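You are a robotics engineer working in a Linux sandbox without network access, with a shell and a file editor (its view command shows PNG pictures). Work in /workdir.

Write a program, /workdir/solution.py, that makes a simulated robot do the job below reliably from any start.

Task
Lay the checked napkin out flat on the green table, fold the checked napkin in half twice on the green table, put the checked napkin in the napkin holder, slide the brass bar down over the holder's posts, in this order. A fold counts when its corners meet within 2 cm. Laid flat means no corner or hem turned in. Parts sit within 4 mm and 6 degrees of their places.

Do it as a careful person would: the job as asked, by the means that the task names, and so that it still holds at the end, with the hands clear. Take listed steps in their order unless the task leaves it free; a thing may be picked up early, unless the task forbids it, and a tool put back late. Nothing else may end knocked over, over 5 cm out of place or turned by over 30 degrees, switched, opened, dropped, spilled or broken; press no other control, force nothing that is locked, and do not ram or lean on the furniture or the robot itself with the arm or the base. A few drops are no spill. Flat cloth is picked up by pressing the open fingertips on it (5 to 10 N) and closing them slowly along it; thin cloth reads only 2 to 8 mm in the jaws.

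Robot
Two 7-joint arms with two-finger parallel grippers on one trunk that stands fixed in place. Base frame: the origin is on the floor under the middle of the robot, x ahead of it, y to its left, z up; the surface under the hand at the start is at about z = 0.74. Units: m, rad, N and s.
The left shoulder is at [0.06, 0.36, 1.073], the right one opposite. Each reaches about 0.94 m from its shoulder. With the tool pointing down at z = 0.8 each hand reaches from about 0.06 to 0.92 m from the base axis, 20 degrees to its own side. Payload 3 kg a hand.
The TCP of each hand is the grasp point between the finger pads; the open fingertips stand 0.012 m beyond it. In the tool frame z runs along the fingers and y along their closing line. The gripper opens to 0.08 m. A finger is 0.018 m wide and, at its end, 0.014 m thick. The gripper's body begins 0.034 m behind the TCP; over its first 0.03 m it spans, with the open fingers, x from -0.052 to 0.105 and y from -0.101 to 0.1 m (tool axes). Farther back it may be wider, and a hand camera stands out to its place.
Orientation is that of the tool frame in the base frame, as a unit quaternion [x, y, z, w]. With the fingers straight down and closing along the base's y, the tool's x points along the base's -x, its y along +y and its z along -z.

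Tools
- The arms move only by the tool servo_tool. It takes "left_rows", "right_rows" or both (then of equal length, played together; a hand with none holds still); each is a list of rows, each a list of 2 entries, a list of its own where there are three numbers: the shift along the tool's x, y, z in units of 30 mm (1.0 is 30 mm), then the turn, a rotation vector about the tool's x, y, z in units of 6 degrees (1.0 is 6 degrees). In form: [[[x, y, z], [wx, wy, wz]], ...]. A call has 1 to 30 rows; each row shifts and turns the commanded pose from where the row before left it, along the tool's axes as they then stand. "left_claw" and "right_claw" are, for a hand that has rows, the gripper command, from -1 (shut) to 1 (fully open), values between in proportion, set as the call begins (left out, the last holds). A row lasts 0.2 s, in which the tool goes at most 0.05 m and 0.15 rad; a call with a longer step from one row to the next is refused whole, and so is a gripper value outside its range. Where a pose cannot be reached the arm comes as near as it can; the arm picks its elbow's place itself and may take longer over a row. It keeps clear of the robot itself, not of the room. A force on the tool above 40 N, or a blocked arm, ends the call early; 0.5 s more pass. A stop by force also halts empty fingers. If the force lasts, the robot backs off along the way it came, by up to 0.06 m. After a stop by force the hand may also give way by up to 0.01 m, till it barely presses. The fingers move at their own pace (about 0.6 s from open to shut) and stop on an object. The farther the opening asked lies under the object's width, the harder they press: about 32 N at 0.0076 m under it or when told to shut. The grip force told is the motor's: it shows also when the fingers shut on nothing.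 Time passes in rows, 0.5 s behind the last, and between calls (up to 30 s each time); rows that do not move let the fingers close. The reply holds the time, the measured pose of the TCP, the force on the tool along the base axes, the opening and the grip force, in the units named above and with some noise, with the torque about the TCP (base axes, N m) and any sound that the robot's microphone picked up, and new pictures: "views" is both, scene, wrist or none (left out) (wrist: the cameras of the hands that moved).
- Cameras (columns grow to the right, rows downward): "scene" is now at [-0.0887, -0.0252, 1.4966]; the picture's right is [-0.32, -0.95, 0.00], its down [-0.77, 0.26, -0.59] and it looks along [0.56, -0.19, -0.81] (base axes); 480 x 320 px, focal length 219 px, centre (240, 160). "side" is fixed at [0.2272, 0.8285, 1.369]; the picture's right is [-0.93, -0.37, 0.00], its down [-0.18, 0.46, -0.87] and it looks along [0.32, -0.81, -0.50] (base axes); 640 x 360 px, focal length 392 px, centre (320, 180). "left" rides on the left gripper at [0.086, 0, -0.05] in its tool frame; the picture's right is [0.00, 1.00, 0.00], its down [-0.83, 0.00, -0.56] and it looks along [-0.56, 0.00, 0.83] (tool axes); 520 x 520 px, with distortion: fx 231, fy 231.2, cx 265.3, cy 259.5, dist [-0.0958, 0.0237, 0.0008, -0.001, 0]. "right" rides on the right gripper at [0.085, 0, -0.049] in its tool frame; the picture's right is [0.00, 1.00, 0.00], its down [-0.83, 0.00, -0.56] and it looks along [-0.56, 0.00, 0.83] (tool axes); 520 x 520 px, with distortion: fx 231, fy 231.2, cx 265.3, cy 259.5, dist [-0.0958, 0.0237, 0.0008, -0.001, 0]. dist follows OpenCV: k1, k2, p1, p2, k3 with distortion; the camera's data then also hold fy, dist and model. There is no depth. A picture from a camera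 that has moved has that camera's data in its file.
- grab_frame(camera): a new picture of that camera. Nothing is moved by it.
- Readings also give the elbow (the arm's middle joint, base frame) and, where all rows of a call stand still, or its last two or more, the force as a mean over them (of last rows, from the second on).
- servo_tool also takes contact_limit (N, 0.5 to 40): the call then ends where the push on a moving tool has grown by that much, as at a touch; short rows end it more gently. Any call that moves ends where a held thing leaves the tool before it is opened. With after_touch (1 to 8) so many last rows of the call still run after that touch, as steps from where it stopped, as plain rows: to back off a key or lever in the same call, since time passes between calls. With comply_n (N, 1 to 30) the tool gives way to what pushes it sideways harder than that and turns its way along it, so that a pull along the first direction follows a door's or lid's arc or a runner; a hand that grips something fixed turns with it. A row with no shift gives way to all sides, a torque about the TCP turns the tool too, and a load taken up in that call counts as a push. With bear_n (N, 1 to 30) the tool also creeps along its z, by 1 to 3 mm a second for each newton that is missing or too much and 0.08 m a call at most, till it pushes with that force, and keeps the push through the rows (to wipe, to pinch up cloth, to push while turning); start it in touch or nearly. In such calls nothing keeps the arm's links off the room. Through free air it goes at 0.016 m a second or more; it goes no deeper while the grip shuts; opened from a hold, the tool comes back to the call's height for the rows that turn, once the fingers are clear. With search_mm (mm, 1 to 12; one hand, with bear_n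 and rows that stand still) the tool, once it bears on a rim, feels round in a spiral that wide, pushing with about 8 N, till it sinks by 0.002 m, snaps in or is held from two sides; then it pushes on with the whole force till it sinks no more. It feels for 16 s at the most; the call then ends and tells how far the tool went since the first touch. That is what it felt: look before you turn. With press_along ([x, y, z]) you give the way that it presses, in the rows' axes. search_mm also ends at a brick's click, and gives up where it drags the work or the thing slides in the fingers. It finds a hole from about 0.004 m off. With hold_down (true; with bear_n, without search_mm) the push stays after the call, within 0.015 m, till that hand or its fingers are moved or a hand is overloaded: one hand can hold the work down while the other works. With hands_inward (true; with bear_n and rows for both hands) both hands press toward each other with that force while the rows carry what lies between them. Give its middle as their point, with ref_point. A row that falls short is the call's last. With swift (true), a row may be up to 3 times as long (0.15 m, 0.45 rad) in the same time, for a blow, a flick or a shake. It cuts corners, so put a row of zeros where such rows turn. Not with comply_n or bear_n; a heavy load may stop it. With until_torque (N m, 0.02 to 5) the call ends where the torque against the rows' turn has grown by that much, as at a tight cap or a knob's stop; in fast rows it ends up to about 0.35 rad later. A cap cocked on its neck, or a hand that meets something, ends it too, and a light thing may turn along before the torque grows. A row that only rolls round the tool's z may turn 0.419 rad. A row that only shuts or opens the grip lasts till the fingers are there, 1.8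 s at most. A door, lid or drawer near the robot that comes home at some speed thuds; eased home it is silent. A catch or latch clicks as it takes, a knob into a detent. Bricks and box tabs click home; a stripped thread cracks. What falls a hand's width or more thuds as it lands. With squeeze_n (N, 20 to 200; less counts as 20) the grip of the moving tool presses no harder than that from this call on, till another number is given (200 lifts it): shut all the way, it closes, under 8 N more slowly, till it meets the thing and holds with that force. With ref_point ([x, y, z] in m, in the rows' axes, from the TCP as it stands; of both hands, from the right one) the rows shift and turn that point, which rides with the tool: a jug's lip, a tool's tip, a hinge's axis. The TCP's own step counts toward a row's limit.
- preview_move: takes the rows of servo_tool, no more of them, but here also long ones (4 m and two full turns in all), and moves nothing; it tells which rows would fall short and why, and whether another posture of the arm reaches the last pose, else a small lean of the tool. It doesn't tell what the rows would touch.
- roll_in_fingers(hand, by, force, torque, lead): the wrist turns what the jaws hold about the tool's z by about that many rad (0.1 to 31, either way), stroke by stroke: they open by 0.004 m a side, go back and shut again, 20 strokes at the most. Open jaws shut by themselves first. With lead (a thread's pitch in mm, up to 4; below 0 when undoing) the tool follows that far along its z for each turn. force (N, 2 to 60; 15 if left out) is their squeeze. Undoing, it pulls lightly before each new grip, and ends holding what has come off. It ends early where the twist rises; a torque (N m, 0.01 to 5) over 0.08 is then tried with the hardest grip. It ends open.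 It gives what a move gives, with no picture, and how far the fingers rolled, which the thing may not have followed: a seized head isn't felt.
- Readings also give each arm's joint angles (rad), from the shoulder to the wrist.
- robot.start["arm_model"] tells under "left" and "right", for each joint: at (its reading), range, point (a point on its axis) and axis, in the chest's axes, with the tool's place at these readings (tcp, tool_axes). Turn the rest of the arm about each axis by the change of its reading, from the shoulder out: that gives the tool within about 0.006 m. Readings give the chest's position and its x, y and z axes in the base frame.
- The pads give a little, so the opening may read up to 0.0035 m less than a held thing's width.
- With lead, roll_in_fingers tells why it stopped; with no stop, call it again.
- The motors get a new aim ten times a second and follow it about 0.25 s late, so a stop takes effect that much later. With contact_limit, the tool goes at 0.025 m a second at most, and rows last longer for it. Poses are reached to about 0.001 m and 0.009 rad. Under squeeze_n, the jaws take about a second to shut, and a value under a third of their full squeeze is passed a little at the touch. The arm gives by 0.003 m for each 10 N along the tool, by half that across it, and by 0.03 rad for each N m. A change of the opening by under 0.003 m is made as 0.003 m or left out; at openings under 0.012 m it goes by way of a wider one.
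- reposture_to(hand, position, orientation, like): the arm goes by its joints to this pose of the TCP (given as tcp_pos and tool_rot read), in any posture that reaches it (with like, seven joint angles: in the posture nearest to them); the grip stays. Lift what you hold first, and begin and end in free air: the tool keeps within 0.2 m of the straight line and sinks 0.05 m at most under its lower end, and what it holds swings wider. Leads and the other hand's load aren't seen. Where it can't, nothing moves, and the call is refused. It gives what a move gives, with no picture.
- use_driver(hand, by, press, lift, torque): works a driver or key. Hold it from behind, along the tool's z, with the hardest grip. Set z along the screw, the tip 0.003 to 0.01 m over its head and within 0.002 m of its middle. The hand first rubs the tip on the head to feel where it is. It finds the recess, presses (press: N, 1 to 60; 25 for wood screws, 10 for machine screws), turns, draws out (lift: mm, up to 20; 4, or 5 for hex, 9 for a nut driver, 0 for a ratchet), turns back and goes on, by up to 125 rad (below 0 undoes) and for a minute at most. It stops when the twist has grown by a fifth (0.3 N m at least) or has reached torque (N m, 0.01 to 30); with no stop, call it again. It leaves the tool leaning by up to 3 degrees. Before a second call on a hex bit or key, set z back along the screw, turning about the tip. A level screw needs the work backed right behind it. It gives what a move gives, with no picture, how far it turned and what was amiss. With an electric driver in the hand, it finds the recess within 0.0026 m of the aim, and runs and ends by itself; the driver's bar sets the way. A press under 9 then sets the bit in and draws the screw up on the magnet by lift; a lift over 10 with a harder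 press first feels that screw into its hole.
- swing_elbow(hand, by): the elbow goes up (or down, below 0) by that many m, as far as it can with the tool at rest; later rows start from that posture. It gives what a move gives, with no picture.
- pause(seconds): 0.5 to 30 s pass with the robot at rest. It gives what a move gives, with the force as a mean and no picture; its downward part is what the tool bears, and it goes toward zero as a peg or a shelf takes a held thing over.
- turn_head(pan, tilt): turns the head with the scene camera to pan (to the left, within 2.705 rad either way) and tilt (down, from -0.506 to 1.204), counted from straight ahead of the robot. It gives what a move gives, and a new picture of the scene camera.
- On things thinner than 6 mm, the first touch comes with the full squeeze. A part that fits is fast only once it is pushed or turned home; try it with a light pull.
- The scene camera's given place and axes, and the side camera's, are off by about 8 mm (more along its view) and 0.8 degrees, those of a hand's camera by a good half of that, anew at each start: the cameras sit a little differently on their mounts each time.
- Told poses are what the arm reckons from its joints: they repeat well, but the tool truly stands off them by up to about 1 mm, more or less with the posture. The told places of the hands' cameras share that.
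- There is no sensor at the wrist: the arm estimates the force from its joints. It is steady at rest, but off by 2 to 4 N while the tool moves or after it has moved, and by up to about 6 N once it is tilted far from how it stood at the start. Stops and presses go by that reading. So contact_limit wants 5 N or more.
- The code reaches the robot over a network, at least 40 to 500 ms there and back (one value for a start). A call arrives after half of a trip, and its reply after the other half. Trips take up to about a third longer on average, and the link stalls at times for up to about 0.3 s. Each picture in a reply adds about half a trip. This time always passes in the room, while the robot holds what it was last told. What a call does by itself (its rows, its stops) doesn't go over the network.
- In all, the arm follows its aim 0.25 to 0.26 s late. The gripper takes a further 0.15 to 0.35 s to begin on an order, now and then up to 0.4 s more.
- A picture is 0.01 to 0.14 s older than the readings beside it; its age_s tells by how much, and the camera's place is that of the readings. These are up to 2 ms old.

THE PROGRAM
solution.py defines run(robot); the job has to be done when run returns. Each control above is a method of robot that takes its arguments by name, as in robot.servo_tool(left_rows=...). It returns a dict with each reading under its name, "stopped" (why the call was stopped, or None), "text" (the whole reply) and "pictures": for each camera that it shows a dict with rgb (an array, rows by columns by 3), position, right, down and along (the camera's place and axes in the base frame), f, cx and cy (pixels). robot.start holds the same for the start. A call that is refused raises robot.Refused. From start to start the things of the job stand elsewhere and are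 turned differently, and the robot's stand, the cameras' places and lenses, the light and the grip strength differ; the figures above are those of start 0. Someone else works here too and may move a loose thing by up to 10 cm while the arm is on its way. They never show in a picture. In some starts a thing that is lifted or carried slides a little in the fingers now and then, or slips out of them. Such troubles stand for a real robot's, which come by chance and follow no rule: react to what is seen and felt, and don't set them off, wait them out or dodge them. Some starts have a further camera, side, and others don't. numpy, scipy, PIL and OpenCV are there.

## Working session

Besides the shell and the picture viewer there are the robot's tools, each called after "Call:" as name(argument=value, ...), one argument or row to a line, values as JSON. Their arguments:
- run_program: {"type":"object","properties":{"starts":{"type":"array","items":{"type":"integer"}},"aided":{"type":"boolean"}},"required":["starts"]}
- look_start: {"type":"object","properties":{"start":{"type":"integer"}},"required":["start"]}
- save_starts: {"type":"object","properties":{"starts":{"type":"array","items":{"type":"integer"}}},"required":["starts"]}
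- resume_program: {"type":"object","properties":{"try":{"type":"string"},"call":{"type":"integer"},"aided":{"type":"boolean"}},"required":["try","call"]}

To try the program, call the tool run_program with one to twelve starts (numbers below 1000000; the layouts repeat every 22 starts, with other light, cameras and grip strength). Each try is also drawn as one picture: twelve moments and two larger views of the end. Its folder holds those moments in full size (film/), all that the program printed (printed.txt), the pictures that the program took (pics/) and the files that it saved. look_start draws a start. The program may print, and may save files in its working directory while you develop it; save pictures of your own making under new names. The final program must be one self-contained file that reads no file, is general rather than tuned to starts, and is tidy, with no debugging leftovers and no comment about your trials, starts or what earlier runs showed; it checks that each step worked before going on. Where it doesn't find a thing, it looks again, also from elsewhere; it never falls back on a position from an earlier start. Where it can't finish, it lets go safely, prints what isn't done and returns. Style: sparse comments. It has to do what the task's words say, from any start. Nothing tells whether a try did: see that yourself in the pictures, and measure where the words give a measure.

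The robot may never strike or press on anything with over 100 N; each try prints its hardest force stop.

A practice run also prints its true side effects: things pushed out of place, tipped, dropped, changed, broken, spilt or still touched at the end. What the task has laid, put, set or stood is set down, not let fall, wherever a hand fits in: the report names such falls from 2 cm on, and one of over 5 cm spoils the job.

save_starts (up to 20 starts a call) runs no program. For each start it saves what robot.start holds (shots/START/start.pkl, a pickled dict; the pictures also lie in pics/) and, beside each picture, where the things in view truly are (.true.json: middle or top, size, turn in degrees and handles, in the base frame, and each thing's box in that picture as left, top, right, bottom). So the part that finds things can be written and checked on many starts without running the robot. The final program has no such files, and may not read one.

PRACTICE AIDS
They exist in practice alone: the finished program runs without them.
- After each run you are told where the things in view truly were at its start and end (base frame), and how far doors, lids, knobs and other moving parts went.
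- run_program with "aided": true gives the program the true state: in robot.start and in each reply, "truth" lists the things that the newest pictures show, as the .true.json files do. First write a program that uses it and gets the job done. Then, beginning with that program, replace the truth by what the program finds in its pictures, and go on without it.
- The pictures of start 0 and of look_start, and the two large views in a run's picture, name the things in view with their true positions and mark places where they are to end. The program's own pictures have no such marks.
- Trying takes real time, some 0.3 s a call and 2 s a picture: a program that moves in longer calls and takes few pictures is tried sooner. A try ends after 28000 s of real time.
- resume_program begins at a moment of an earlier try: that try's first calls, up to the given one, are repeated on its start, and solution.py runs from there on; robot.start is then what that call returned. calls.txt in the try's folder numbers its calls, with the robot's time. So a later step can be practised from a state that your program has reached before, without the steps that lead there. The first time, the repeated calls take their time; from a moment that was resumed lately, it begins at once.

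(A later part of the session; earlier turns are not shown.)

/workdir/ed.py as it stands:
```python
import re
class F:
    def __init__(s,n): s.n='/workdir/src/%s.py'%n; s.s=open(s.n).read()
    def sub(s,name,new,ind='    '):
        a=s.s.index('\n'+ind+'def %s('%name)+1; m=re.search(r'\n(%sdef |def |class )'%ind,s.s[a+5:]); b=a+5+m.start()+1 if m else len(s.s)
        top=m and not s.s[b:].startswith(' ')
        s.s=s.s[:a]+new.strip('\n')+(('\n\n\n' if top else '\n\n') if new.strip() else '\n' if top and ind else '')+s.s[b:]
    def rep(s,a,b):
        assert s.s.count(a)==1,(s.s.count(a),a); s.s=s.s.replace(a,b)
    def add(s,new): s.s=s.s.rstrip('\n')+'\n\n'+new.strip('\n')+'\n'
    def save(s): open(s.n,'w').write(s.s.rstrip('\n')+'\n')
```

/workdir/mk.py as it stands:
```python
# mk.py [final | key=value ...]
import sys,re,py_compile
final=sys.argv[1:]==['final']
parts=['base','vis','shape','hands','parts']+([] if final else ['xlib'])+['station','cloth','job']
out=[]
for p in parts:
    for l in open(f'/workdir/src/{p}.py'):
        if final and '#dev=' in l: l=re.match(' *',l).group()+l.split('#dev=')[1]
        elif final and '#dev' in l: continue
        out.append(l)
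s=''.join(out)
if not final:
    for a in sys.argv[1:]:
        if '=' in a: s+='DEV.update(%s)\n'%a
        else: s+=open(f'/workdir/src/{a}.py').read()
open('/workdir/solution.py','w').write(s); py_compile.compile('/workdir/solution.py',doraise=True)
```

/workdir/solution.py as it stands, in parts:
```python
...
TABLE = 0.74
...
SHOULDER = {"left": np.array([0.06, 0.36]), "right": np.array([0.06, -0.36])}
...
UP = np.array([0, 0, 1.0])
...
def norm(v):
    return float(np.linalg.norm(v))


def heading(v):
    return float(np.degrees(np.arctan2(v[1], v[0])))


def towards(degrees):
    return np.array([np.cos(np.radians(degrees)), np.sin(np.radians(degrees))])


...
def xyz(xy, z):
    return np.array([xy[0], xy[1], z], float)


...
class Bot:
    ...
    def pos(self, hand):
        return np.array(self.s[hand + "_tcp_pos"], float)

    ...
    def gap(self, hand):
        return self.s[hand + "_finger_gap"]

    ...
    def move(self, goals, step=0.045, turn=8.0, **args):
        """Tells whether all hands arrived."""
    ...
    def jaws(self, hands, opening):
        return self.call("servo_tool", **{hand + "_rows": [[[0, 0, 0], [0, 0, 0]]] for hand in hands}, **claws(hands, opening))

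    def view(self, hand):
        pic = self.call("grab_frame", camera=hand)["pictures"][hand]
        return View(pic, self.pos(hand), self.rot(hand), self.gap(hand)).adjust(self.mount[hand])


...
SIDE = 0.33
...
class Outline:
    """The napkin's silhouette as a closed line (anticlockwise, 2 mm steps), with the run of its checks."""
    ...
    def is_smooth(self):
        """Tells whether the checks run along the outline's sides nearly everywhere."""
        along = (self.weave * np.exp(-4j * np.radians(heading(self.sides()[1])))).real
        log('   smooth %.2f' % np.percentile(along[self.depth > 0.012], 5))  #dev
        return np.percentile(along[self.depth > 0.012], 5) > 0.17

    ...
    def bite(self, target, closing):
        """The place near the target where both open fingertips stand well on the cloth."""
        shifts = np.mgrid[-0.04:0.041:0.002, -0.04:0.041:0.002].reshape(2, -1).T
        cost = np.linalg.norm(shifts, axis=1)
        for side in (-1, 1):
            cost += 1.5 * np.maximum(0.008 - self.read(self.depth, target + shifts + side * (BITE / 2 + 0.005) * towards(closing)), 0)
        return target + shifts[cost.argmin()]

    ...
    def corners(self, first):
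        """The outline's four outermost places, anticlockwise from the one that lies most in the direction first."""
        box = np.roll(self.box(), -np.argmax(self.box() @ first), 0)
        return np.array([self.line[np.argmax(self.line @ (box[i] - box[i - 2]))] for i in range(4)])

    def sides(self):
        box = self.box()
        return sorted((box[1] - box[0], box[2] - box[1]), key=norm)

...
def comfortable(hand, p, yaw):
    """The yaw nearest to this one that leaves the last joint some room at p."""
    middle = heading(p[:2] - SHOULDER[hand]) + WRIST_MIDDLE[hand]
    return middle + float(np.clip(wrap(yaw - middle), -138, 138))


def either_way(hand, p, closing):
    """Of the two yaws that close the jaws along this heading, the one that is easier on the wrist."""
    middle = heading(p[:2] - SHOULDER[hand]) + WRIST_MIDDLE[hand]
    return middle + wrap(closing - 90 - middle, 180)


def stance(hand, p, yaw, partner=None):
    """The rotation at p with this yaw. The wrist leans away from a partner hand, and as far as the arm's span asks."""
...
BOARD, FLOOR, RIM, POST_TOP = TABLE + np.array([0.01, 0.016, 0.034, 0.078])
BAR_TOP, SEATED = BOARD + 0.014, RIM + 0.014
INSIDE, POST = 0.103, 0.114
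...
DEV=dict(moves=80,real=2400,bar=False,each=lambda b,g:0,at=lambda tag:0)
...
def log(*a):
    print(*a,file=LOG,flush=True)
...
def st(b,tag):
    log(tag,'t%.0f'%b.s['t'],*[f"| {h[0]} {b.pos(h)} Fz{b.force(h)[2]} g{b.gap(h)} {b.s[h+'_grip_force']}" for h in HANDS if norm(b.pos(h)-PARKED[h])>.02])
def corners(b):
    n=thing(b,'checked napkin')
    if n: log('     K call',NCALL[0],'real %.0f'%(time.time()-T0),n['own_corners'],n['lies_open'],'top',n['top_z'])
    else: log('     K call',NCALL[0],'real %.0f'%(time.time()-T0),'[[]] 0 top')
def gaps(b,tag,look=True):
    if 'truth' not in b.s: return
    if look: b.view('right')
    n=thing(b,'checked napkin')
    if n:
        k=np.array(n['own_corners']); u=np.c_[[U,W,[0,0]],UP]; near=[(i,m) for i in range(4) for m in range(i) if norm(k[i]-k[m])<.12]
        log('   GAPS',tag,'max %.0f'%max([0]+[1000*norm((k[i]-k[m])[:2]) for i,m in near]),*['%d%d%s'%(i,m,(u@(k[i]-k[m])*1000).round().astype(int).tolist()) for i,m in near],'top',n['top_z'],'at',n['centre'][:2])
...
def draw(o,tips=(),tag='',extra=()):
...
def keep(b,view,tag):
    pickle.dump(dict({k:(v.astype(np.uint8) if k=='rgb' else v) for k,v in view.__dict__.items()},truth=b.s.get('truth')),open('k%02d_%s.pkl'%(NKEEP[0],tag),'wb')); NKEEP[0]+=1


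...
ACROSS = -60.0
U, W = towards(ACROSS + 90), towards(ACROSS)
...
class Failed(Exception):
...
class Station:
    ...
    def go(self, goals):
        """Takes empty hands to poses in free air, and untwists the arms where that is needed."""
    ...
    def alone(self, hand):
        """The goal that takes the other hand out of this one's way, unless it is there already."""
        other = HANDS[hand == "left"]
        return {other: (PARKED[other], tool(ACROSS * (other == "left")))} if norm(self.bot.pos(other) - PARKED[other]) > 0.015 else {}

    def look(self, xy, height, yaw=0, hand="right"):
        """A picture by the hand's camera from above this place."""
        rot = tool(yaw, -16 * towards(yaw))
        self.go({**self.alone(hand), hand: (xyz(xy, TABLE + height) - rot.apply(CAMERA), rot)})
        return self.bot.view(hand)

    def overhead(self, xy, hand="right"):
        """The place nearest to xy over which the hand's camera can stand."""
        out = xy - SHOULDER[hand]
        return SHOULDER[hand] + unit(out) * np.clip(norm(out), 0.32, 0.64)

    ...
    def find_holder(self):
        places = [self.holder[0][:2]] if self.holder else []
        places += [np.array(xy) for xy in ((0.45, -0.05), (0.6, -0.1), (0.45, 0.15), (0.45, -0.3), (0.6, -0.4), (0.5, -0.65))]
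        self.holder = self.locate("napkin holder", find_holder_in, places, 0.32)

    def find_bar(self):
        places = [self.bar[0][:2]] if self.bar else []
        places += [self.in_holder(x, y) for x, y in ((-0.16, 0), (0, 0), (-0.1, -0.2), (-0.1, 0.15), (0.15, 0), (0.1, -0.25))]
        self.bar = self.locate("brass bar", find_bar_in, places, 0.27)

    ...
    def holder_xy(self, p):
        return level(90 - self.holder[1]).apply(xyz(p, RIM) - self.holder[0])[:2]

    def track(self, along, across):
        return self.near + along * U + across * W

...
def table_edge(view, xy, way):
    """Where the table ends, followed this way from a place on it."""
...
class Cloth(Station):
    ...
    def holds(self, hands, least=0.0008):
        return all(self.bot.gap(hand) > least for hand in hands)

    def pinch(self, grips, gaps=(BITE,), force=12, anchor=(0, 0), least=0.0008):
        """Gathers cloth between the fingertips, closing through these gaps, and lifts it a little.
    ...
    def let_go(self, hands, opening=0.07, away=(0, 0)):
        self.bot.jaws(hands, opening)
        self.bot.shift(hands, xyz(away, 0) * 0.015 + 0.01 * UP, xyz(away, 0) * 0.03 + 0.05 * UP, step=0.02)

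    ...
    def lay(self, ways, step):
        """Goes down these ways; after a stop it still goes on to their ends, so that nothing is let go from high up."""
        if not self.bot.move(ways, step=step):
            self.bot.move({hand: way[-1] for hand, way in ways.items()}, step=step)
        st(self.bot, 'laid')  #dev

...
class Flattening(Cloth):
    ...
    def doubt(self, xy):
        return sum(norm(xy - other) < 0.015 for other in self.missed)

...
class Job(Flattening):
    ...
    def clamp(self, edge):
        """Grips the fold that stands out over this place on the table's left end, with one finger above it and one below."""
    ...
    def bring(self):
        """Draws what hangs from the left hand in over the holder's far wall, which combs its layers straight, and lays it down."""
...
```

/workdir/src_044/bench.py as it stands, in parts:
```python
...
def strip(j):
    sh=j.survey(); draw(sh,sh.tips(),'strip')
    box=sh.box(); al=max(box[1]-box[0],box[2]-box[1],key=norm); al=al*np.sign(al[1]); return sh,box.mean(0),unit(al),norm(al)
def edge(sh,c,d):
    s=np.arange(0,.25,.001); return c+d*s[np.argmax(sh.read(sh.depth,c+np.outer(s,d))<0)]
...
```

```bash
cd /workdir; python3 - <<'E'
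from ed import F
f=F('station')
f.rep('''        self.front = table_edge(self.look(self.overhead(beside - [0.1, 0]), 0.38), beside, -X)[0]
        passing = self.holder[0][:2] + 0.214 * W
        self.near = passing + U * (max(0.293, self.front + 0.028) - passing[0]) / U[0]
        log('LAYOUT', self.front, self.near)  #dev
''','''        edge = table_edge(self.look(self.overhead(beside - [0.1, 0]), 0.38), beside, -X)
        self.front = min(edge[0], self.bar[0][0])
        self.lay_track()

    def lay_track(self):
        passing = self.holder[0][:2] + 0.214 * W
        self.near = passing + U * (max(0.293, self.front + 0.028) - passing[0]) / U[0]
        log('LAYOUT', self.front, self.near)  #dev
''')
f.save()
f=F('cloth')
f.sub('single_grip','''
    def single_grip(self, xy, closing, hand="right"):
        yaw = either_way(hand, xy, closing)
        return self.grip(hand, xy, yaw) or self.grip(hand, xy, comfortable(hand, xy, yaw + 180))
''')
f.sub('trail','''
    def best_tip(self, hand, shape, tips):
        """The most promising grip for this hand alone, with the score of its tip, or None."""
        options = []
        middle = [dict(at=shape.centre - 0.045 * towards(a), inward=towards(a), score=-1) for a in (0, 45, 90, 135)]
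        for tip in tips + middle:
            closing = heading(tip["inward"])
            grip = self.single_grip(shape.bite(tip["at"] + 0.045 * tip["inward"], closing), closing, hand)
            if grip:
                cramped = max(0.43 - norm(grip[0] - SHOULDER[hand]), 0)
                worth = tip["score"] + 3 * norm(tip["at"] - shape.centre) - 0.5 * self.doubt(grip[0]) - 5 * cramped
                options.append((worth - 0.7 * tip.get("held", 0), grip, tip["score"]))
        return max(options, key=lambda option: option[0])[1:] if options else None

    def trail(self, shape, tips):
        """Lifts the napkin by one tip and lays it down trailing, with its lowest corner on the track.
        What only the left hand reaches, it brings to the track."""
        bot, way, tail = self.bot, towards(-68), self.track(0.19, 0.015)
        hand = "right" if self.best_tip("right", shape, tips) else "left"
        if not self.best_tip(hand, shape, tips):
            raise Failed("the napkin lies out of reach")
        grip, score = self.best_tip(hand, shape, tips)
        draw(shape, tips, 'trail', [grip[0]])  #dev
        self.go(self.alone(hand))
        if not self.pinch({hand: grip}):
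            return
        stations = ((-0.12, 0.47), (0.01, 0.37), (0.26, 0.09), (0.35, 0.03), (0.39, 0.017))
        stations = stations if hand == "right" else ((-0.05, 0.47), (0.04, 0.35), (0.04, 0.04))
        poses = [(p, stance(hand, p, 25 if hand == "right" else ACROSS)) for p in (xyz(tail + s * way, TABLE + z) for s, z in stations)]
        bot.move({hand: [(bot.pos(hand) + (0.2 if shape.centre[1] < tail[1] else 0.35) * UP, None), poses[0]]})
        self.lay({hand: poses[1:]}, 0.035)
        self.released, self.trailing = [(bot.pos(hand)[:2], score)], np.zeros(2)
        self.let_go([hand], away=way)
        self.napkin = tail + 0.2 * way
''')
f.save()
f=F('job')
f.rep('''        return 0.145 < short < SIDE / 2 + 0.016 and length - 0.025 < long < length + 0.018 and shape.area > 0.85 * short * long''',
'''        return (0.155 < short < SIDE / 2 + 0.015 and length - 0.02 < long < length + 0.017
                and shape.area > 0.88 * short * long and shape.is_smooth())''')
f.rep('''        self.done = 0
        grips = self.flatten''','''        self.done = 0
        grips = self.flatten''')
f.rep("DEV.get('bias', 0.004)","0.004")
f.rep("        if not DEV.get('iron', 1): return True  #dev\n","")
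f.rep('''        self.find_holder()
        for _ in range(8):''','''        self.find_holder()
        for _ in range(10):''')
f.rep('''            return self.clamp(edge) and self.bring() and self.lies_in_holder()
''','''            if self.clamp(edge) and self.bring():
                return self.lies_in_holder()
''')
f.rep('''        DEV['at']('shut')  #dev
        way = [''','''        DEV['at']('shut')  #dev
        st(bot, 'clamped')  #dev
        if not 0.0008 < bot.gap("left") < 0.02:
            bot.jaws(["left"], 0.08)
            bot.move({"left": way[::-1]}, step=0.02)
            return False
        way = [''')
f.rep('''        return bot.move({"left": way}, step=0.015, turn=5)
''','''        bot.move({"left": way}, step=0.015, turn=5)
        return self.holds(["left"])
''')
f.rep('''        DEV['at']('hang')  #dev
        self.lay({"left": way[1:]}, 0.015)''','''        DEV['at']('hang')  #dev
        self.napkin = bot.pos("left")[:2]
        if not self.holds(["left"]):
            return False
        self.lay({"left": way[1:]}, 0.015)''')
f.sub('lies_in_holder','''
    def lies_in_holder(self):
        """Tells whether the napkin's checks form a smooth square between the holder's walls."""
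        self.find_holder()
        shape = Outline(self.bot.view("right"), self.holder[0], FLOOR + 0.006, (0.4, 0.4))
        keep(self.bot, shape.view, 'in'); corners(self.bot); gaps(self.bot, 'STOWED', False); draw(shape, [], 'in')  #dev
        if not shape.found:
            return False
        short, long = map(norm, shape.sides())
        farthest = max(abs(self.holder_xy(xy)).max() for xy in shape.line)
        log('in? %.3f %.3f %.3f' % (short, long, farthest))  #dev
        return short > 0.147 and long < 0.18 and farthest < INSIDE + 0.004 and shape.is_smooth()
''')
f.rep('''            self.moves_left -= 1
        self.done = 3''','''            self.moves_left -= 1
            self.find_holder()
            self.find_bar()
            self.lay_track()
        self.done = 3''')
f.save()
f=F('parts')
f.rep("BAR_TOP, SEATED = BOARD + 0.014, RIM + 0.014","SEATED = RIM + 0.014")
f.save()
E
sed -i 's/BAR_TOP/.764/' src/x2.py; python3 mk.py moves=45 real=2500 guard; grep -n "def work" -A16 solution.py; cp -r src src_117
```

```text
1414:    def work(self):
1415-        self.find_layout()
1416-        while not DEV['bar'] and not (self.fold_twice() and self.stow(heading(-U))):  #dev=while not (self.fold_twice() and self.stow(heading(-U))):
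1417-            if self.moves_left <= 0:
1418-                raise Failed("the folds did not hold")
1419-            self.moves_left -= 1
1420-            self.find_holder()
1421-            self.find_bar()
1422-            self.lay_track()
1423-        self.done = 3
1424-        self.seat_bar()
1425-        self.done = 4
1426-
1427-    def withdraw(self):
1428-        """Sets down whatever the hands hold and takes them clear."""
1429-        bot = self.bot
1430-        for hand in HANDS:
```

```bash
cd /workdir; python3 - <<'E'
from ed import F
f=F('base'); f.rep("import itertools\n","import contextlib\nimport itertools\n"); f.save()
f=F('station')
f.rep('''    def lay_track(self):
''','''    def look_again(self):
        """Follows the holder and the bar, should they have been moved; the napkin may hide them."""
        for find in (self.find_holder, self.find_bar):
            with contextlib.suppress(Failed):
                find()
        self.lay_track()

    def lay_track(self):
''')
f.save()
f=F('job')
f.rep('''            self.find_holder()
            self.find_bar()
            self.lay_track()
''','''            self.look_again()
''')
f.rep('''        self.find_holder()
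        shape = Outline(self.bot.view("right"), self.holder[0], FLOOR + 0.006, (0.4, 0.4))''','''        self.look_again()
        shape = Outline(self.look(self.holder[0], 0.32), self.holder[0], FLOOR + 0.006, (0.4, 0.4))''')
f.save()
E
python3 mk.py moves=45 real=2500 guard; cp src/* src_117/
```

```text
(no output)
```

Call:
run_program(
  starts=[0,1,2,3,4,5,6,7,8,9,10,11],
  aided=true,
)

```text
start 0: the program ran to its end; ended at 1292 s after 759 calls; force stops 9, the hardest at 40 N; side effects: none; picture: runs/118_start0/film.png
truly, at the start (base frame, m): checked napkin middle [0.598, -0.769, 0.763], its own corners [[0.69, -0.733, 0.741], [0.639, -0.831, 0.746], [0.643, -0.822, 0.763], [0.462, -0.673, 0.743]], 22% lying open; green table top [0.646, -0.3, 0.74], turned -90.0 degrees; napkin holder top [0.492, -0.02, 0.756], turned -90.0 degrees; brass bar middle [0.327, -0.02, 0.757], turned -90.0 degrees; napkin holder middle [0.492, -0.02, 0.784], turned -90.0 degrees; slim maple board middle [0.455, -0.02, 0.745], turned -90.0 degrees
truly, at the end (base frame, m): checked napkin middle [0.76, -0.358, 0.744], its own corners [[0.897, -0.521, 0.741], [0.615, -0.434, 0.741], [0.679, -0.141, 0.741], [0.662, -0.429, 0.741]], 51% lying open; green table top [0.646, -0.3, 0.74], turned -90.0 degrees; napkin holder top [0.494, -0.016, 0.756], turned -88.0 degrees; brass bar middle [0.327, -0.02, 0.757], turned -90.0 degrees
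Stopped: the napkin did not come to lie flat. Not done: laying the napkin flat, folding it twice, putting it in the holder, sliding the bar over the posts.

start 1: the program ran to its end; ended at 1220 s after 709 calls; force stops 3, the hardest at 40 N; side effects: none; picture: runs/118_start1/film.png
truly, at the start (base frame, m): checked napkin middle [0.519, -0.756, 0.76], its own corners [[0.61, -0.705, 0.741], [0.564, -0.824, 0.752], [0.56, -0.811, 0.757], [0.453, -0.69, 0.741]], 25% lying open; green table top [0.596, -0.35, 0.74], turned -90.0 degrees; napkin holder top [0.442, -0.07, 0.756], turned -90.0 degrees; brass bar middle [0.277, -0.07, 0.757], turned -90.0 degrees; napkin holder middle [0.442, -0.07, 0.784], turned -90.0 degrees; slim maple board middle [0.405, -0.07, 0.745], turned -90.0 degrees
truly, at the end (base frame, m): checked napkin middle [0.685, -0.283, 0.745], its own corners [[0.719, -0.166, 0.744], [0.698, -0.181, 0.742], [0.705, -0.18, 0.741], [0.661, -0.333, 0.75]], 26% lying open; green table top [0.596, -0.35, 0.74], turned -90.0 degrees; napkin holder top [0.442, -0.07, 0.756], turned -90.0 degrees; brass bar middle [0.277, -0.07, 0.757], turned -90.0 degrees
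Stopped: the napkin did not come to lie flat. Not done: laying the napkin flat, folding it twice, putting it in the holder, sliding the bar over the posts.

start 2: the program ran to its end; ended at 1170 s after 601 calls; force stops 2, the hardest at 40 N; side effects: none; picture: runs/118_start2/film.png
truly, at the start (base frame, m): checked napkin middle [0.547, -0.731, 0.76], its own corners [[0.65, -0.701, 0.741], [0.567, -0.777, 0.741], [0.573, -0.781, 0.778], [0.492, -0.62, 0.741]], 26% lying open; green table top [0.596, -0.3, 0.74], turned -90.0 degrees; napkin holder top [0.442, -0.02, 0.756], turned -90.0 degrees; brass bar middle [0.277, -0.02, 0.757], turned -90.0 degrees; napkin holder middle [0.442, -0.02, 0.784], turned -90.0 degrees; slim maple board middle [0.405, -0.02, 0.745], turned -90.0 degrees
truly, at the end (base frame, m): checked napkin middle [0.599, -0.382, 0.743], its own corners [[0.819, -0.446, 0.741], [0.644, -0.185, 0.741], [0.373, -0.329, 0.745], [0.551, -0.576, 0.741]], 91% lying open; green table top [0.596, -0.3, 0.74], turned -90.0 degrees; napkin holder top [0.442, -0.02, 0.756], turned -90.0 degrees; brass bar middle [0.277, -0.02, 0.757], turned -90.0 degrees; napkin holder middle [0.442, -0.02, 0.784], turned -90.0 degrees
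Stopped: the napkin did not come to lie flat. Not done: laying the napkin flat, folding it twice, putting it in the holder, sliding the bar over the posts.

start 3: the program ran to its end; ended at 506 s after 274 calls; force stops 0; side effects: none; picture: runs/118_start3/film.png
truly, at the start (base frame, m): checked napkin middle [0.598, -0.76, 0.76], its own corners [[0.698, -0.708, 0.741], [0.639, -0.82, 0.741], [0.624, -0.823, 0.756], [0.471, -0.656, 0.741]], 29% lying open; green table top [0.596, -0.3, 0.74], turned -90.0 degrees; napkin holder top [0.442, -0.02, 0.756], turned -90.0 degrees; brass bar middle [0.277, -0.02, 0.757], turned -90.0 degrees; napkin holder middle [0.442, -0.02, 0.784], turned -90.0 degrees; slim maple board middle [0.405, -0.02, 0.745], turned -90.0 degrees
truly, at the end (base frame, m): checked napkin middle [0.439, -0.02, 0.765], its own corners [[0.536, -0.084, 0.757], [0.525, -0.089, 0.764], [0.513, -0.061, 0.757], [0.532, -0.076, 0.757]], 25% lying open; green table top [0.596, -0.3, 0.74], turned -90.0 degrees; napkin holder top [0.441, -0.02, 0.756], turned -90.0 degrees; brass bar middle [0.441, -0.02, 0.781], turned -90.0 degrees; napkin holder middle [0.441, -0.02, 0.784], turned -90.0 degrees; slim maple board middle [0.405, -0.02, 0.745], turned -90.0 degrees

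start 4: the program ran to its end; ended at 461 s after 264 calls; force stops 0; side effects: none; picture: runs/118_start4/film.png
truly, at the start (base frame, m): checked napkin middle [0.512, -0.759, 0.76], its own corners [[0.605, -0.699, 0.741], [0.573, -0.81, 0.742], [0.557, -0.847, 0.756], [0.433, -0.661, 0.741]], 26% lying open; green table top [0.596, -0.35, 0.74], turned -90.0 degrees; napkin holder top [0.442, -0.07, 0.756], turned -90.0 degrees; brass bar middle [0.258, 0.023, 0.757], turned -99.0 degrees; napkin holder middle [0.442, -0.07, 0.784], turned -90.0 degrees; slim maple board middle [0.405, -0.07, 0.745], turned -90.0 degrees
truly, at the end (base frame, m): checked napkin middle [0.449, -0.075, 0.759], its own corners [[0.529, -0.143, 0.757], [0.527, -0.156, 0.761], [0.527, -0.153, 0.76], [0.533, -0.148, 0.758]], 27% lying open; green table top [0.596, -0.35, 0.74], turned -90.0 degrees; napkin holder top [0.448, -0.074, 0.756], turned -89.0 degrees; brass bar middle [0.448, -0.073, 0.781], turned -89.0 degrees; napkin holder middle [0.448, -0.074, 0.784], turned -89.0 degrees; slim maple board middle [0.405, -0.07, 0.745], turned -90.0 degrees

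start 5: the program ran to its end; ended at 550 s after 328 calls; force stops 0; side effects: none; picture: runs/118_start5/film.png
truly, at the start (base frame, m): checked napkin middle [0.522, -0.798, 0.762], its own corners [[0.618, -0.765, 0.741], [0.561, -0.866, 0.741], [0.542, -0.876, 0.783], [0.425, -0.684, 0.741]], 27% lying open; green table top [0.596, -0.35, 0.74], turned -90.0 degrees; napkin holder top [0.442, -0.07, 0.756], turned -90.0 degrees; brass bar middle [0.277, -0.07, 0.757], turned -90.0 degrees; napkin holder middle [0.442, -0.07, 0.784], turned -90.0 degrees; slim maple board middle [0.405, -0.07, 0.745], turned -90.0 degrees
truly, at the end (base frame, m): checked napkin middle [0.442, -0.072, 0.759], its own corners [[0.524, -0.154, 0.761], [0.525, -0.149, 0.758], [0.517, -0.142, 0.757], [0.52, -0.138, 0.769]], 27% lying open; green table top [0.596, -0.35, 0.74], turned -90.0 degrees; napkin holder top [0.442, -0.07, 0.756], turned -90.0 degrees; brass bar middle [0.442, -0.07, 0.781], turned -90.0 degrees; napkin holder middle [0.442, -0.07, 0.784], turned -90.0 degrees; slim maple board middle [0.405, -0.07, 0.745], turned -90.0 degrees

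start 6: the program ran to its end; ended at 1173 s after 650 calls; force stops 2, the hardest at 40 N; side effects: none; picture: runs/118_start6/film.png
truly, at the start (base frame, m): checked napkin middle [0.574, -0.739, 0.761], its own corners [[0.666, -0.684, 0.743], [0.623, -0.794, 0.74], [0.603, -0.833, 0.766], [0.486, -0.656, 0.741]], 23% lying open; green table top [0.646, -0.3, 0.74], turned -90.0 degrees; napkin holder top [0.492, -0.02, 0.756], turned -90.0 degrees; brass bar middle [0.315, 0.0, 0.757], turned -94.0 degrees; napkin holder middle [0.492, -0.02, 0.784], turned -90.0 degrees; slim maple board middle [0.455, -0.02, 0.745], turned -90.0 degrees
truly, at the end (base frame, m): checked napkin middle [0.486, -0.014, 0.761], its own corners [[0.567, -0.099, 0.757], [0.57, -0.077, 0.766], [0.538, -0.085, 0.756], [0.565, -0.078, 0.757]], 27% lying open; green table top [0.646, -0.3, 0.74], turned -90.0 degrees; napkin holder top [0.492, -0.013, 0.756], turned -88.0 degrees; brass bar middle [0.493, -0.012, 0.781], turned -88.0 degrees; napkin holder middle [0.492, -0.013, 0.784], turned -88.0 degrees; slim maple board middle [0.455, -0.02, 0.745], turned -90.0 degrees

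start 7: the program ran to its end; ended at 1141 s after 612 calls; force stops 0; side effects: none; picture: runs/118_start7/film.png
truly, at the start (base frame, m): checked napkin middle [0.591, -0.734, 0.761], its own corners [[0.691, -0.693, 0.741], [0.62, -0.771, 0.74], [0.615, -0.762, 0.786], [0.457, -0.628, 0.741]], 29% lying open; green table top [0.596, -0.3, 0.74], turned -90.0 degrees; napkin holder top [0.442, -0.02, 0.756], turned -90.0 degrees; brass bar middle [0.267, 0.074, 0.757], turned -103.0 degrees; napkin holder middle [0.442, -0.02, 0.784], turned -90.0 degrees; slim maple board middle [0.405, -0.02, 0.745], turned -90.0 degrees
truly, at the end (base frame, m): checked napkin middle [0.584, -0.41, 0.744], its own corners [[0.546, -0.624, 0.742], [0.742, -0.493, 0.741], [0.59, -0.217, 0.741], [0.38, -0.343, 0.741]], 75% lying open; green table top [0.596, -0.3, 0.74], turned -90.0 degrees; napkin holder top [0.442, -0.02, 0.756], turned -90.0 degrees; brass bar middle [0.267, 0.074, 0.757], turned -103.0 degrees; napkin holder middle [0.442, -0.02, 0.784], turned -90.0 degrees
Stopped: the napkin did not come to lie flat. Not done: laying the napkin flat, folding it twice, putting it in the holder, sliding the bar over the posts.

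start 8: the program ran to its end; ended at 1200 s after 687 calls; force stops 0; side effects: none; picture: runs/118_start8/film.png
truly, at the start (base frame, m): checked napkin middle [0.583, -0.72, 0.763], its own corners [[0.674, -0.669, 0.741], [0.669, -0.782, 0.741], [0.634, -0.823, 0.755], [0.493, -0.645, 0.741]], 27% lying open; green table top [0.646, -0.3, 0.74], turned -90.0 degrees; napkin holder top [0.492, -0.02, 0.756], turned -90.0 degrees; brass bar middle [0.327, -0.02, 0.757], turned -90.0 degrees; napkin holder middle [0.492, -0.02, 0.784], turned -90.0 degrees; slim maple board middle [0.455, -0.02, 0.745], turned -90.0 degrees
truly, at the end (base frame, m): checked napkin middle [0.741, -0.216, 0.744], its own corners [[0.75, -0.101, 0.741], [0.707, -0.292, 0.754], [0.76, -0.104, 0.743], [0.746, -0.101, 0.741]], 25% lying open; green table top [0.646, -0.3, 0.74], turned -90.0 degrees; napkin holder top [0.496, -0.016, 0.756], turned -88.0 degrees; brass bar middle [0.327, -0.02, 0.757], turned -90.0 degrees; napkin holder middle [0.496, -0.016, 0.784], turned -88.0 degrees
Stopped: the napkin did not come to lie flat. Not done: laying the napkin flat, folding it twice, putting it in the holder, sliding the bar over the posts.

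start 9: the program ran to its end; ended at 1156 s after 676 calls; force stops 10, the hardest at 47 N; side effects: none; picture: runs/118_start9/film.png
truly, at the start (base frame, m): checked napkin middle [0.631, -0.789, 0.763], its own corners [[0.723, -0.776, 0.747], [0.648, -0.866, 0.741], [0.667, -0.858, 0.761], [0.587, -0.676, 0.741]], 21% lying open; green table top [0.596, -0.35, 0.74], turned -90.0 degrees; napkin holder top [0.442, -0.07, 0.756], turned -90.0 degrees; brass bar middle [0.277, -0.07, 0.757], turned -90.0 degrees; napkin holder middle [0.442, -0.07, 0.784], turned -90.0 degrees; slim maple board middle [0.405, -0.07, 0.745], turned -90.0 degrees
truly, at the end (base frame, m): checked napkin middle [0.546, -0.414, 0.75], its own corners [[0.606, -0.563, 0.741], [0.421, -0.357, 0.742], [0.479, -0.383, 0.752], [0.736, -0.427, 0.744]], 43% lying open; green table top [0.596, -0.35, 0.74], turned -90.0 degrees; napkin holder top [0.456, -0.061, 0.756], turned -90.0 degrees; brass bar middle [0.277, -0.07, 0.757], turned -90.0 degrees
Stopped: the napkin did not come to lie flat. Not done: laying the napkin flat, folding it twice, putting it in the holder, sliding the bar over the posts.

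start 10: the program ran to its end; ended at 1162 s after 664 calls; force stops 3, the hardest at 44 N; side effects: none; picture: runs/118_start10/film.png
truly, at the start (base frame, m): checked napkin middle [0.623, -0.721, 0.76], its own corners [[0.719, -0.656, 0.741], [0.673, -0.779, 0.757], [0.659, -0.769, 0.754], [0.512, -0.626, 0.741]], 28% lying open; green table top [0.646, -0.3, 0.74], turned -90.0 degrees; napkin holder top [0.492, -0.02, 0.756], turned -90.0 degrees; brass bar middle [0.316, 0.005, 0.757], turned -76.0 degrees; napkin holder middle [0.492, -0.02, 0.784], turned -90.0 degrees; slim maple board middle [0.455, -0.02, 0.745], turned -90.0 degrees
truly, at the end (base frame, m): checked napkin middle [0.589, -0.398, 0.743], its own corners [[0.418, -0.302, 0.741], [0.553, -0.554, 0.741], [0.801, -0.474, 0.741], [0.632, -0.216, 0.741]], 77% lying open; green table top [0.646, -0.3, 0.74], turned -90.0 degrees; napkin holder top [0.481, -0.003, 0.756], turned -89.0 degrees; brass bar middle [0.317, 0.005, 0.757], turned -76.0 degrees; napkin holder middle [0.481, -0.003, 0.784], turned -89.0 degrees
Stopped: the napkin did not come to lie flat. Not done: laying the napkin flat, folding it twice, putting it in the holder, sliding the bar over the posts.

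start 11: the program ran to its end; ended at 1238 s after 646 calls; force stops 11, the hardest at 42 N; side effects: none; picture: runs/118_start11/film.png
truly, at the start (base frame, m): checked napkin middle [0.56, -0.775, 0.759], its own corners [[0.645, -0.724, 0.741], [0.623, -0.835, 0.761], [0.604, -0.877, 0.741], [0.488, -0.697, 0.741]], 27% lying open; green table top [0.596, -0.35, 0.74], turned -90.0 degrees; napkin holder top [0.442, -0.07, 0.756], turned -90.0 degrees; brass bar middle [0.277, -0.07, 0.757], turned -90.0 degrees; napkin holder middle [0.442, -0.07, 0.784], turned -90.0 degrees; slim maple board middle [0.405, -0.07, 0.745], turned -90.0 degrees
truly, at the end (base frame, m): checked napkin middle [0.603, -0.566, 0.75], its own corners [[0.624, -0.673, 0.741], [0.633, -0.502, 0.758], [0.509, -0.413, 0.755], [0.551, -0.464, 0.768]], 28% lying open; green table top [0.596, -0.35, 0.74], turned -90.0 degrees; napkin holder top [0.448, -0.068, 0.756], turned -90.0 degrees; brass bar middle [0.277, -0.07, 0.757], turned -90.0 degrees
Stopped: the napkin did not come to lie flat. Not done: laying the napkin flat, folding it twice, putting it in the holder, sliding the bar over the posts.
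```

```bash
cd /workdir; cat > seq2.py <<'E'
import sys,glob,re,os
for d in sorted(glob.glob('/workdir/runs/'+sys.argv[1]+'*'),key=lambda d:int(d.split('start')[-1])):
    out=[]
    for l in open(d+'/log.txt'):
        m=re.search(r'K call (\d+) real (\d+) .*\]\] ([\d.]+) top',l)
        if m: op=m[3]; call=m[1]
        m=re.match(r'DRAW (\d+) (\S*)',l)
        if 'GAPS' in l: out.append('%s%s'%(l.split()[1][0].lower(),l.split()[3]))
        elif l.startswith('SURVEY'): out.append(op[1:] if float(op)<1 else '1.')
        elif l.startswith('MISS'): out.append('MISS')
        elif 'halfway' in l and out[-1]!='MID': out.append('MID')
        elif l.startswith('in?'): out.append(l.strip())
        elif '!!' in l and 'by as much' not in l: out.append('!slip' if 'left the' in l or 'slip' in l else '!')
        elif l.startswith('CRASH'): out.append('CRASH')
    print(d.split('start')[-1].ljust(3),' '.join(out),'\n')
E
python3 seq2.py 118
```

```text
0   .22 .52 ! ! ! ! .5 .6 .64 .77 .6 .69 .64 .82 .83 .74 ! .75 .62 .8 .76 !slip MISS .72 .61 .85 .87 .66 .8 .75 .64 .89 .96 .75 .98 ! ! ! ! .98 MISS .88 .69 .9 .96 .73 .91 .96 .76 .9 .96 !slip MISS .88 .85 .68 .9 .94 .34 .51 

1   .25 .27 .43 .41 .4 .51 ! .67 .61 .61 .71 .96 .96 .92 .71 .96 .96 .75 .98 .98 .76 .98 .98 .77 .94 .98 .76 .9 .96 .71 .9 ! .95 .75 ! .9 .96 .4 .38 .39 .72 .73 .96 MID f26 f25 l56 f26 .26 

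2   .26 .38 .43 .43 .5 .47 .78 .68 .29 .26 .31 .42 .42 .37 .29 .3 .33 .41 .57 .64 ! ! .8 .65 .83 .85 .69 .87 .88 .71 .9 .9 .73 .9 ! ! .91 .72 .89 .91 

3   .29 .33 .4 .43 .5 .86 .75 .99 MID f11 f10 l36 f19 f19 f19 s33 in? 0.161 0.161 0.090 

4   .26 .3 .41 ! ! ! ! ! ! .63 ! ! ! ! ! ! ! ! ! ! ! ! ! ! ! ! ! ! .75 ! ! ! ! ! ! ! ! ! ! .96 ! ! ! ! ! ! ! ! ! ! .99 MID ! ! ! ! ! ! ! ! ! ! ! ! ! ! ! ! ! ! ! f13 ! ! ! ! ! ! ! ! f12 ! ! ! ! ! ! ! ! ! ! ! ! ! ! ! l28 ! ! ! ! ! ! ! ! ! ! ! ! ! ! f20 ! ! ! ! ! ! ! ! f20 ! ! ! ! ! ! ! ! f22 ! ! ! ! ! ! ! ! ! ! ! ! ! ! ! ! ! ! ! ! ! ! ! ! s13 in? 0.165 0.166 0.088 ! ! ! ! ! ! ! ! ! ! ! ! ! ! ! 

5   .27 .37 .43 .45 .54 .66 .82 .9 MISS .82 .75 .92 .98 MID f13 f13 l70 f23 f25 f25 s16 in? 0.156 0.164 0.083 

6   .23 .33 .29 .33 .32 ! .35 .42 .47 !slip .45 .51 ! .47 .24 .26 .37 .42 .35 .35 .4 .3 .4 .38 .35 .29 .37 .66 .6 .79 .76 .72 .89 .97 MID f17 f16 l32 f17 f17 f18 s33 in? 0.165 0.172 0.093 

7   .29 .49 .41 .37 .32 .3 .29 .51 .8 .74 .7 .97 MID f9 f9 f10 l69 f62 .29 .24 .35 .41 .39 .43 .34 .23 .29 .37 .29 .29 .37 .62 .76 .96 .96 .75 

8   .27 .43 .36 .35 .33 .32 .27 .28 .32 .31 .39 .4 .35 .34 .39 .4 .64 .7 .87 .92 .85 .74 .84 .9 .62 .67 .67 .6 .67 .67 .52 .62 .69 .81 .83 .78 .98 MID f20 f19 l66 f14 .25 

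9   .21 .32 ! ! .3 ! .31 .68 .66 .63 .85 .96 .72 ! .88 .94 .74 .9 .91 .75 ! .78 .77 .93 .95 .78 .93 .97 .75 .92 .96 .75 ! .78 !slip .75 .95 .98 MID f12 f11 ! ! l17 ! f9 .24 .38 .39 .44 ! ! .39 .43 

10  .28 .51 .58 .44 .53 .58 .59 .75 .77 .94 ! .94 .75 .99 MID f5 f5 l117 ! f15 f14 .27 .33 .36 .65 .63 .82 .84 .36 .4 .41 ! ! .46 .46 .54 ! .61 .78 .76 .95 .97 .7 ! .76 .77 

11  .27 MISS .28 .29 .3 .33 ! ! ! ! .4 .38 ! ! ! ! ! .35 ! ! ! ! ! ! ! ! ! ! ! ! ! ! ! ! ! ! .37 ! ! ! ! ! ! ! ! ! ! ! ! ! ! ! ! ! ! .31 ! ! ! ! ! ! ! ! ! ! ! ! ! .31 ! ! ! ! ! ! ! ! ! ! ! ! ! ! ! ! ! ! ! ! ! .64 ! ! ! ! ! ! ! ! ! ! ! ! ! ! ! ! ! ! ! ! .59 ! ! ! ! ! ! ! ! ! ! .73 ! ! ! ! ! ! ! ! ! ! ! !slip ! ! ! ! ! ! ! ! .63 ! ! ! ! ! ! ! ! ! ! ! .84 ! ! ! ! ! ! ! ! ! ! ! .86 ! ! ! ! ! ! ! ! ! ! ! ! ! ! ! ! ! ! .87 ! ! ! ! ! ! ! ! ! ! ! ! ! ! ! ! ! .66 ! ! ! ! ! ! ! ! ! ! .86 ! ! ! ! ! ! ! ! ! ! ! ! .89 ! ! ! ! ! ! ! ! ! ! ! ! ! ! ! ! .68 ! ! ! ! ! ! ! ! ! ! ! ! .9 ! ! ! ! ! ! ! ! ! ! .91 ! ! ! ! ! ! ! ! ! ! ! ! ! ! ! ! ! .63 ! ! ! ! ! ! ! ! .83 ! ! ! ! ! ! ! ! ! ! .88 ! ! ! ! ! ! ! ! ! ! ! ! ! ! ! ! ! ! .71 ! ! ! ! ! ! ! ! ! ! ! ! ! ! .84 ! ! ! ! ! ! ! ! ! ! ! .89 ! ! ! ! ! ! ! ! ! ! ! ! ! ! ! ! ! ! ! ! .62 ! ! ! ! ! ! ! ! ! ! .8 ! ! ! ! ! ! ! ! ! !slip MISS ! ! ! ! .77 ! ! ! ! ! ! ! ! ! ! ! ! .74 ! ! ! ! ! ! ! ! ! ! ! ! ! ! .3 ! ! ! ! ! ! ! ! ! ! ! ! ! ! ! ! ! ! ! ! ! .37 ! ! ! ! ! ! ! ! ! ! ! ! ! ! ! ! ! .33 ! ! ! ! ! ! ! ! ! ! ! ! ! ! ! ! ! ! .28 ! 
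```

```bash
cd /workdir; for s in 0 1 2 6 7 8 9 10 11; do echo -n "$s: "; ls runs/118_start$s/d*.png | sed 's/.*\/d[0-9]*_//; s/[-0-9.]*png//' | tr '\n' ' '; echo; done; cat runs/118*/log.txt | grep '!!' | grep -v "by as much" | sed 's/.*servo_tool [0-9.]* //; s/[0-9.]\+/N/g' | cut -c1-130 | sort | uniq -c | sort -rn | head -20
```

```text
0: trail fetch near near drag near pull far pull pull far pull near drag fetch far near drag pull near drag fetch near drag pull far pull pull near near drag pull near drag pull near drag pull near fetch near drag pull trail near end 
1: trail trail trail diag fetch near fetch fetch near pull pull fetch far pull pull near pull pull near pull pull near drag pull near pull pull far pull pull near pull pull trail fetch far near near pull mid FLAT folded folded end folded end 
2: trail trail fetch near fetch near fetch trail trail trail far fetch near trail fetch far fetch near near drag near drag pull far pull pull near drag pull far pull pull near drag pull end 
6: trail trail trail fetch near trail fetch far trail trail trail trail trail trail trail trail trail trail trail trail trail diag fetch near near drag fetch near drag pull mid FLAT folded folded end folded folded folded in 
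7: trail diag fetch near trail fetch far near fetch near drag mid FLAT folded folded folded end folded trail trail diag fetch near trail trail trail near trail fetch far near near drag pull far end 
8: trail trail trail trail trail trail trail trail trail trail fetch far trail trail fetch far near drag pull fetch near pull pull near drag fetch near drag fetch near trail near drag pull far pull mid FLAT folded folded end folded end 
9: trail trail fetch near fetch far pull pull near pull pull near pull pull far pull near pull pull far pull pull near pull pull far pull near pull pull mid FLAT folded folded end folded trail fetch far far fetch end 
10: trail trail trail diag fetch near drag far pull pull near drag mid FLAT folded folded end folded folded trail fetch far near drag pull trail diag trail diag trail fetch far drag near drag pull far pull near end 
11: trail trail trail trail diag fetch near trail trail fetch near near pull far pull pull fetch far pull pull near pull pull near pull pull near pull pull far pull near fetch trail near trail trail end 
    571 hardest press of base, trunk or arm so far: N N
     26 stopped in row N (right hand): the force on the tool passed its limit at N N (the readings are from after the stop); the commanded
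      9    !! N reposture_to N hardest press of base, trunk or arm so far: N N
      8 left hand out of reach, approached as far as the arm can: row N (row N: the arm would meet the other arm; short by N m and N rad)
      7 hardest press of base, trunk or arm so far: N N / stopped in row N (right hand): the force on the tool passed its limit at N N (th
      5 stopped in row N (left hand): the force on the tool passed its limit at N N (the readings are from after the stop); the commanded 
      3 the left forearm leant on something, up to N N / hardest press of base, trunk or arm so far: N N
      2 the left forearm leant on something, up to N N / hardest press of base, trunk or arm so far: N N / stopped in row N (left hand): t
      2 stopped in row N (right hand): the held thing left the tool; the commanded pose is now the measured one
      2 stopped in row N (left hand): the held thing left the tool; the commanded pose is now the measured one
      2 right hand out of reach, approached as far as the arm can: row N (row N: the arm is stretched; short by N m and N rad)
      2 left hand out of reach, approached as far as the arm can: row N (row N: the arm would meet the other arm; short by N m and N rad) 
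      2 hardest press of base, trunk or arm so far: N N / stopped in row N (left hand): the force on the tool passed its limit at N N (the
      1 the left forearm leant on something, up to N N / stopped in row N (left hand): the arm was blocked (forearm on something outside);
      1 hardest press of base, trunk or arm so far: N N / stopped in row N (right hand): the held thing left the tool; the commanded pose 
      1 hardest press of base, trunk or arm so far: N N / stopped in row N (left hand): the held thing left the tool; the commanded pose i
      1    !! N pause N hardest press of base, trunk or arm so far: N N
```

```bash
cd /workdir; for s in 4 11 0 9 10; do echo "== $s"; grep -n -B3 -E "leant on" runs/118_start$s/log.txt | grep -v "^--" | cut -c1-230 | head -8; done; for s in 4 11; do echo == $s; grep -n -m1 -B4 "hardest press" runs/118_start$s/log.txt | cut -c1-200; grep -o "so far: [0-9.]* N" runs/118_start$s/log.txt | uniq | tr '\n' ' '; done
```

```text
== 4
52-   stations [ 0.327 -0.448] [ 0.632 -0.272]
53-   !! 66 servo_tool 130.7 left hand out of reach, approached as far as the arm can: row 5 (row 5: the arm would meet the other arm; short by 0.031 m and 0.07 rad)
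54-   !! 67 servo_tool 133.5 left hand out of reach, approached as far as the arm can: row 1 (row 1: the arm would meet the other arm; short by 0.013 m and 0.035 rad)
55:   !! 68 servo_tool 138.1 the left forearm leant on something, up to 38 N / hardest press of base, trunk or arm so far: 35 N / stopped in row 19 (left hand): the arm was blocked (forearm on something outside); the commanded pos
56-laid t138 | l [ 0.621 -0.279  0.785] Fz-1.0 g0.0029 6.4 | r [ 0.776 -0.531  0.771] Fz-0.6 g0.0025 12.8
57:   !! 69 servo_tool 139.8 the left forearm leant on something, up to 5 N / hardest press of base, trunk or arm so far: 35 N
== 11
87-   !! 132 servo_tool 275.3 stopped in row 3 (right hand): the force on the tool changed by as much as was asked; the commanded pose now lies on the row's line, as far along as the tool got
88-   span 0.229
89-   stations [ 0.322 -0.432] [ 0.703 -0.212]
90:   !! 135 servo_tool 285.6 the left forearm leant on something, up to 24 N / stopped in row 26 (left hand): the arm was blocked (forearm on something outside); the commanded pose is now the measured one
91:   !! 136 servo_tool 286.8 the left forearm leant on something, up to 39 N / hardest press of base, trunk or arm so far: 37 N / stopped in row 1 (left hand): the arm was blocked (forearm on something outside); the commanded pos
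92-laid t287 | l [ 0.697 -0.212  0.774] Fz-0.6 g0.0028 43.0 | r [ 0.816 -0.41   0.762] Fz1.7 g0.0031 8.2
93:   !! 137 servo_tool 289.3 the left forearm leant on something, up to 8 N / hardest press of base, trunk or arm so far: 37 N
94:   !! 138 servo_tool 291.6 the left forearm leant on something, up to 8 N / hardest press of base, trunk or arm so far: 37 N
== 0
== 9
== 10
== 4
51-   PREVIEW left hand would fall short: row 2, 3 (row 2: the arm would meet the other arm; short by 0.065 m and 0.14 rad; another posture of t
52-   stations [ 0.327 -0.448] [ 0.632 -0.272]
53-   !! 66 servo_tool 130.7 left hand out of reach, approached as far as the arm can: row 5 (row 5: the arm would meet the other arm; short by 0.031 m and 0.07 rad)
54-   !! 67 servo_tool 133.5 left hand out of reach, approached as far as the arm can: row 1 (row 1: the arm would meet the other arm; short by 0.013 m and 0.035 rad)
55:   !! 68 servo_tool 138.1 the left forearm leant on something, up to 38 N / hardest press of base, trunk or arm so far: 35 N / stopped in row 19 (left hand): the arm was blocked (forearm on somethi
so far: 35 N == 11
87-   !! 132 servo_tool 275.3 stopped in row 3 (right hand): the force on the tool changed by as much as was asked; the commanded pose now lies on the row's line, as far along as the tool got
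88-   span 0.229
89-   stations [ 0.322 -0.432] [ 0.703 -0.212]
90-   !! 135 servo_tool 285.6 the left forearm leant on something, up to 24 N / stopped in row 26 (left hand): the arm was blocked (forearm on something outside); the commanded pose is now the measure
91:   !! 136 servo_tool 286.8 the left forearm leant on something, up to 39 N / hardest press of base, trunk or arm so far: 37 N / stopped in row 1 (left hand): the arm was blocked (forearm on somethi
so far: 37 N 
```

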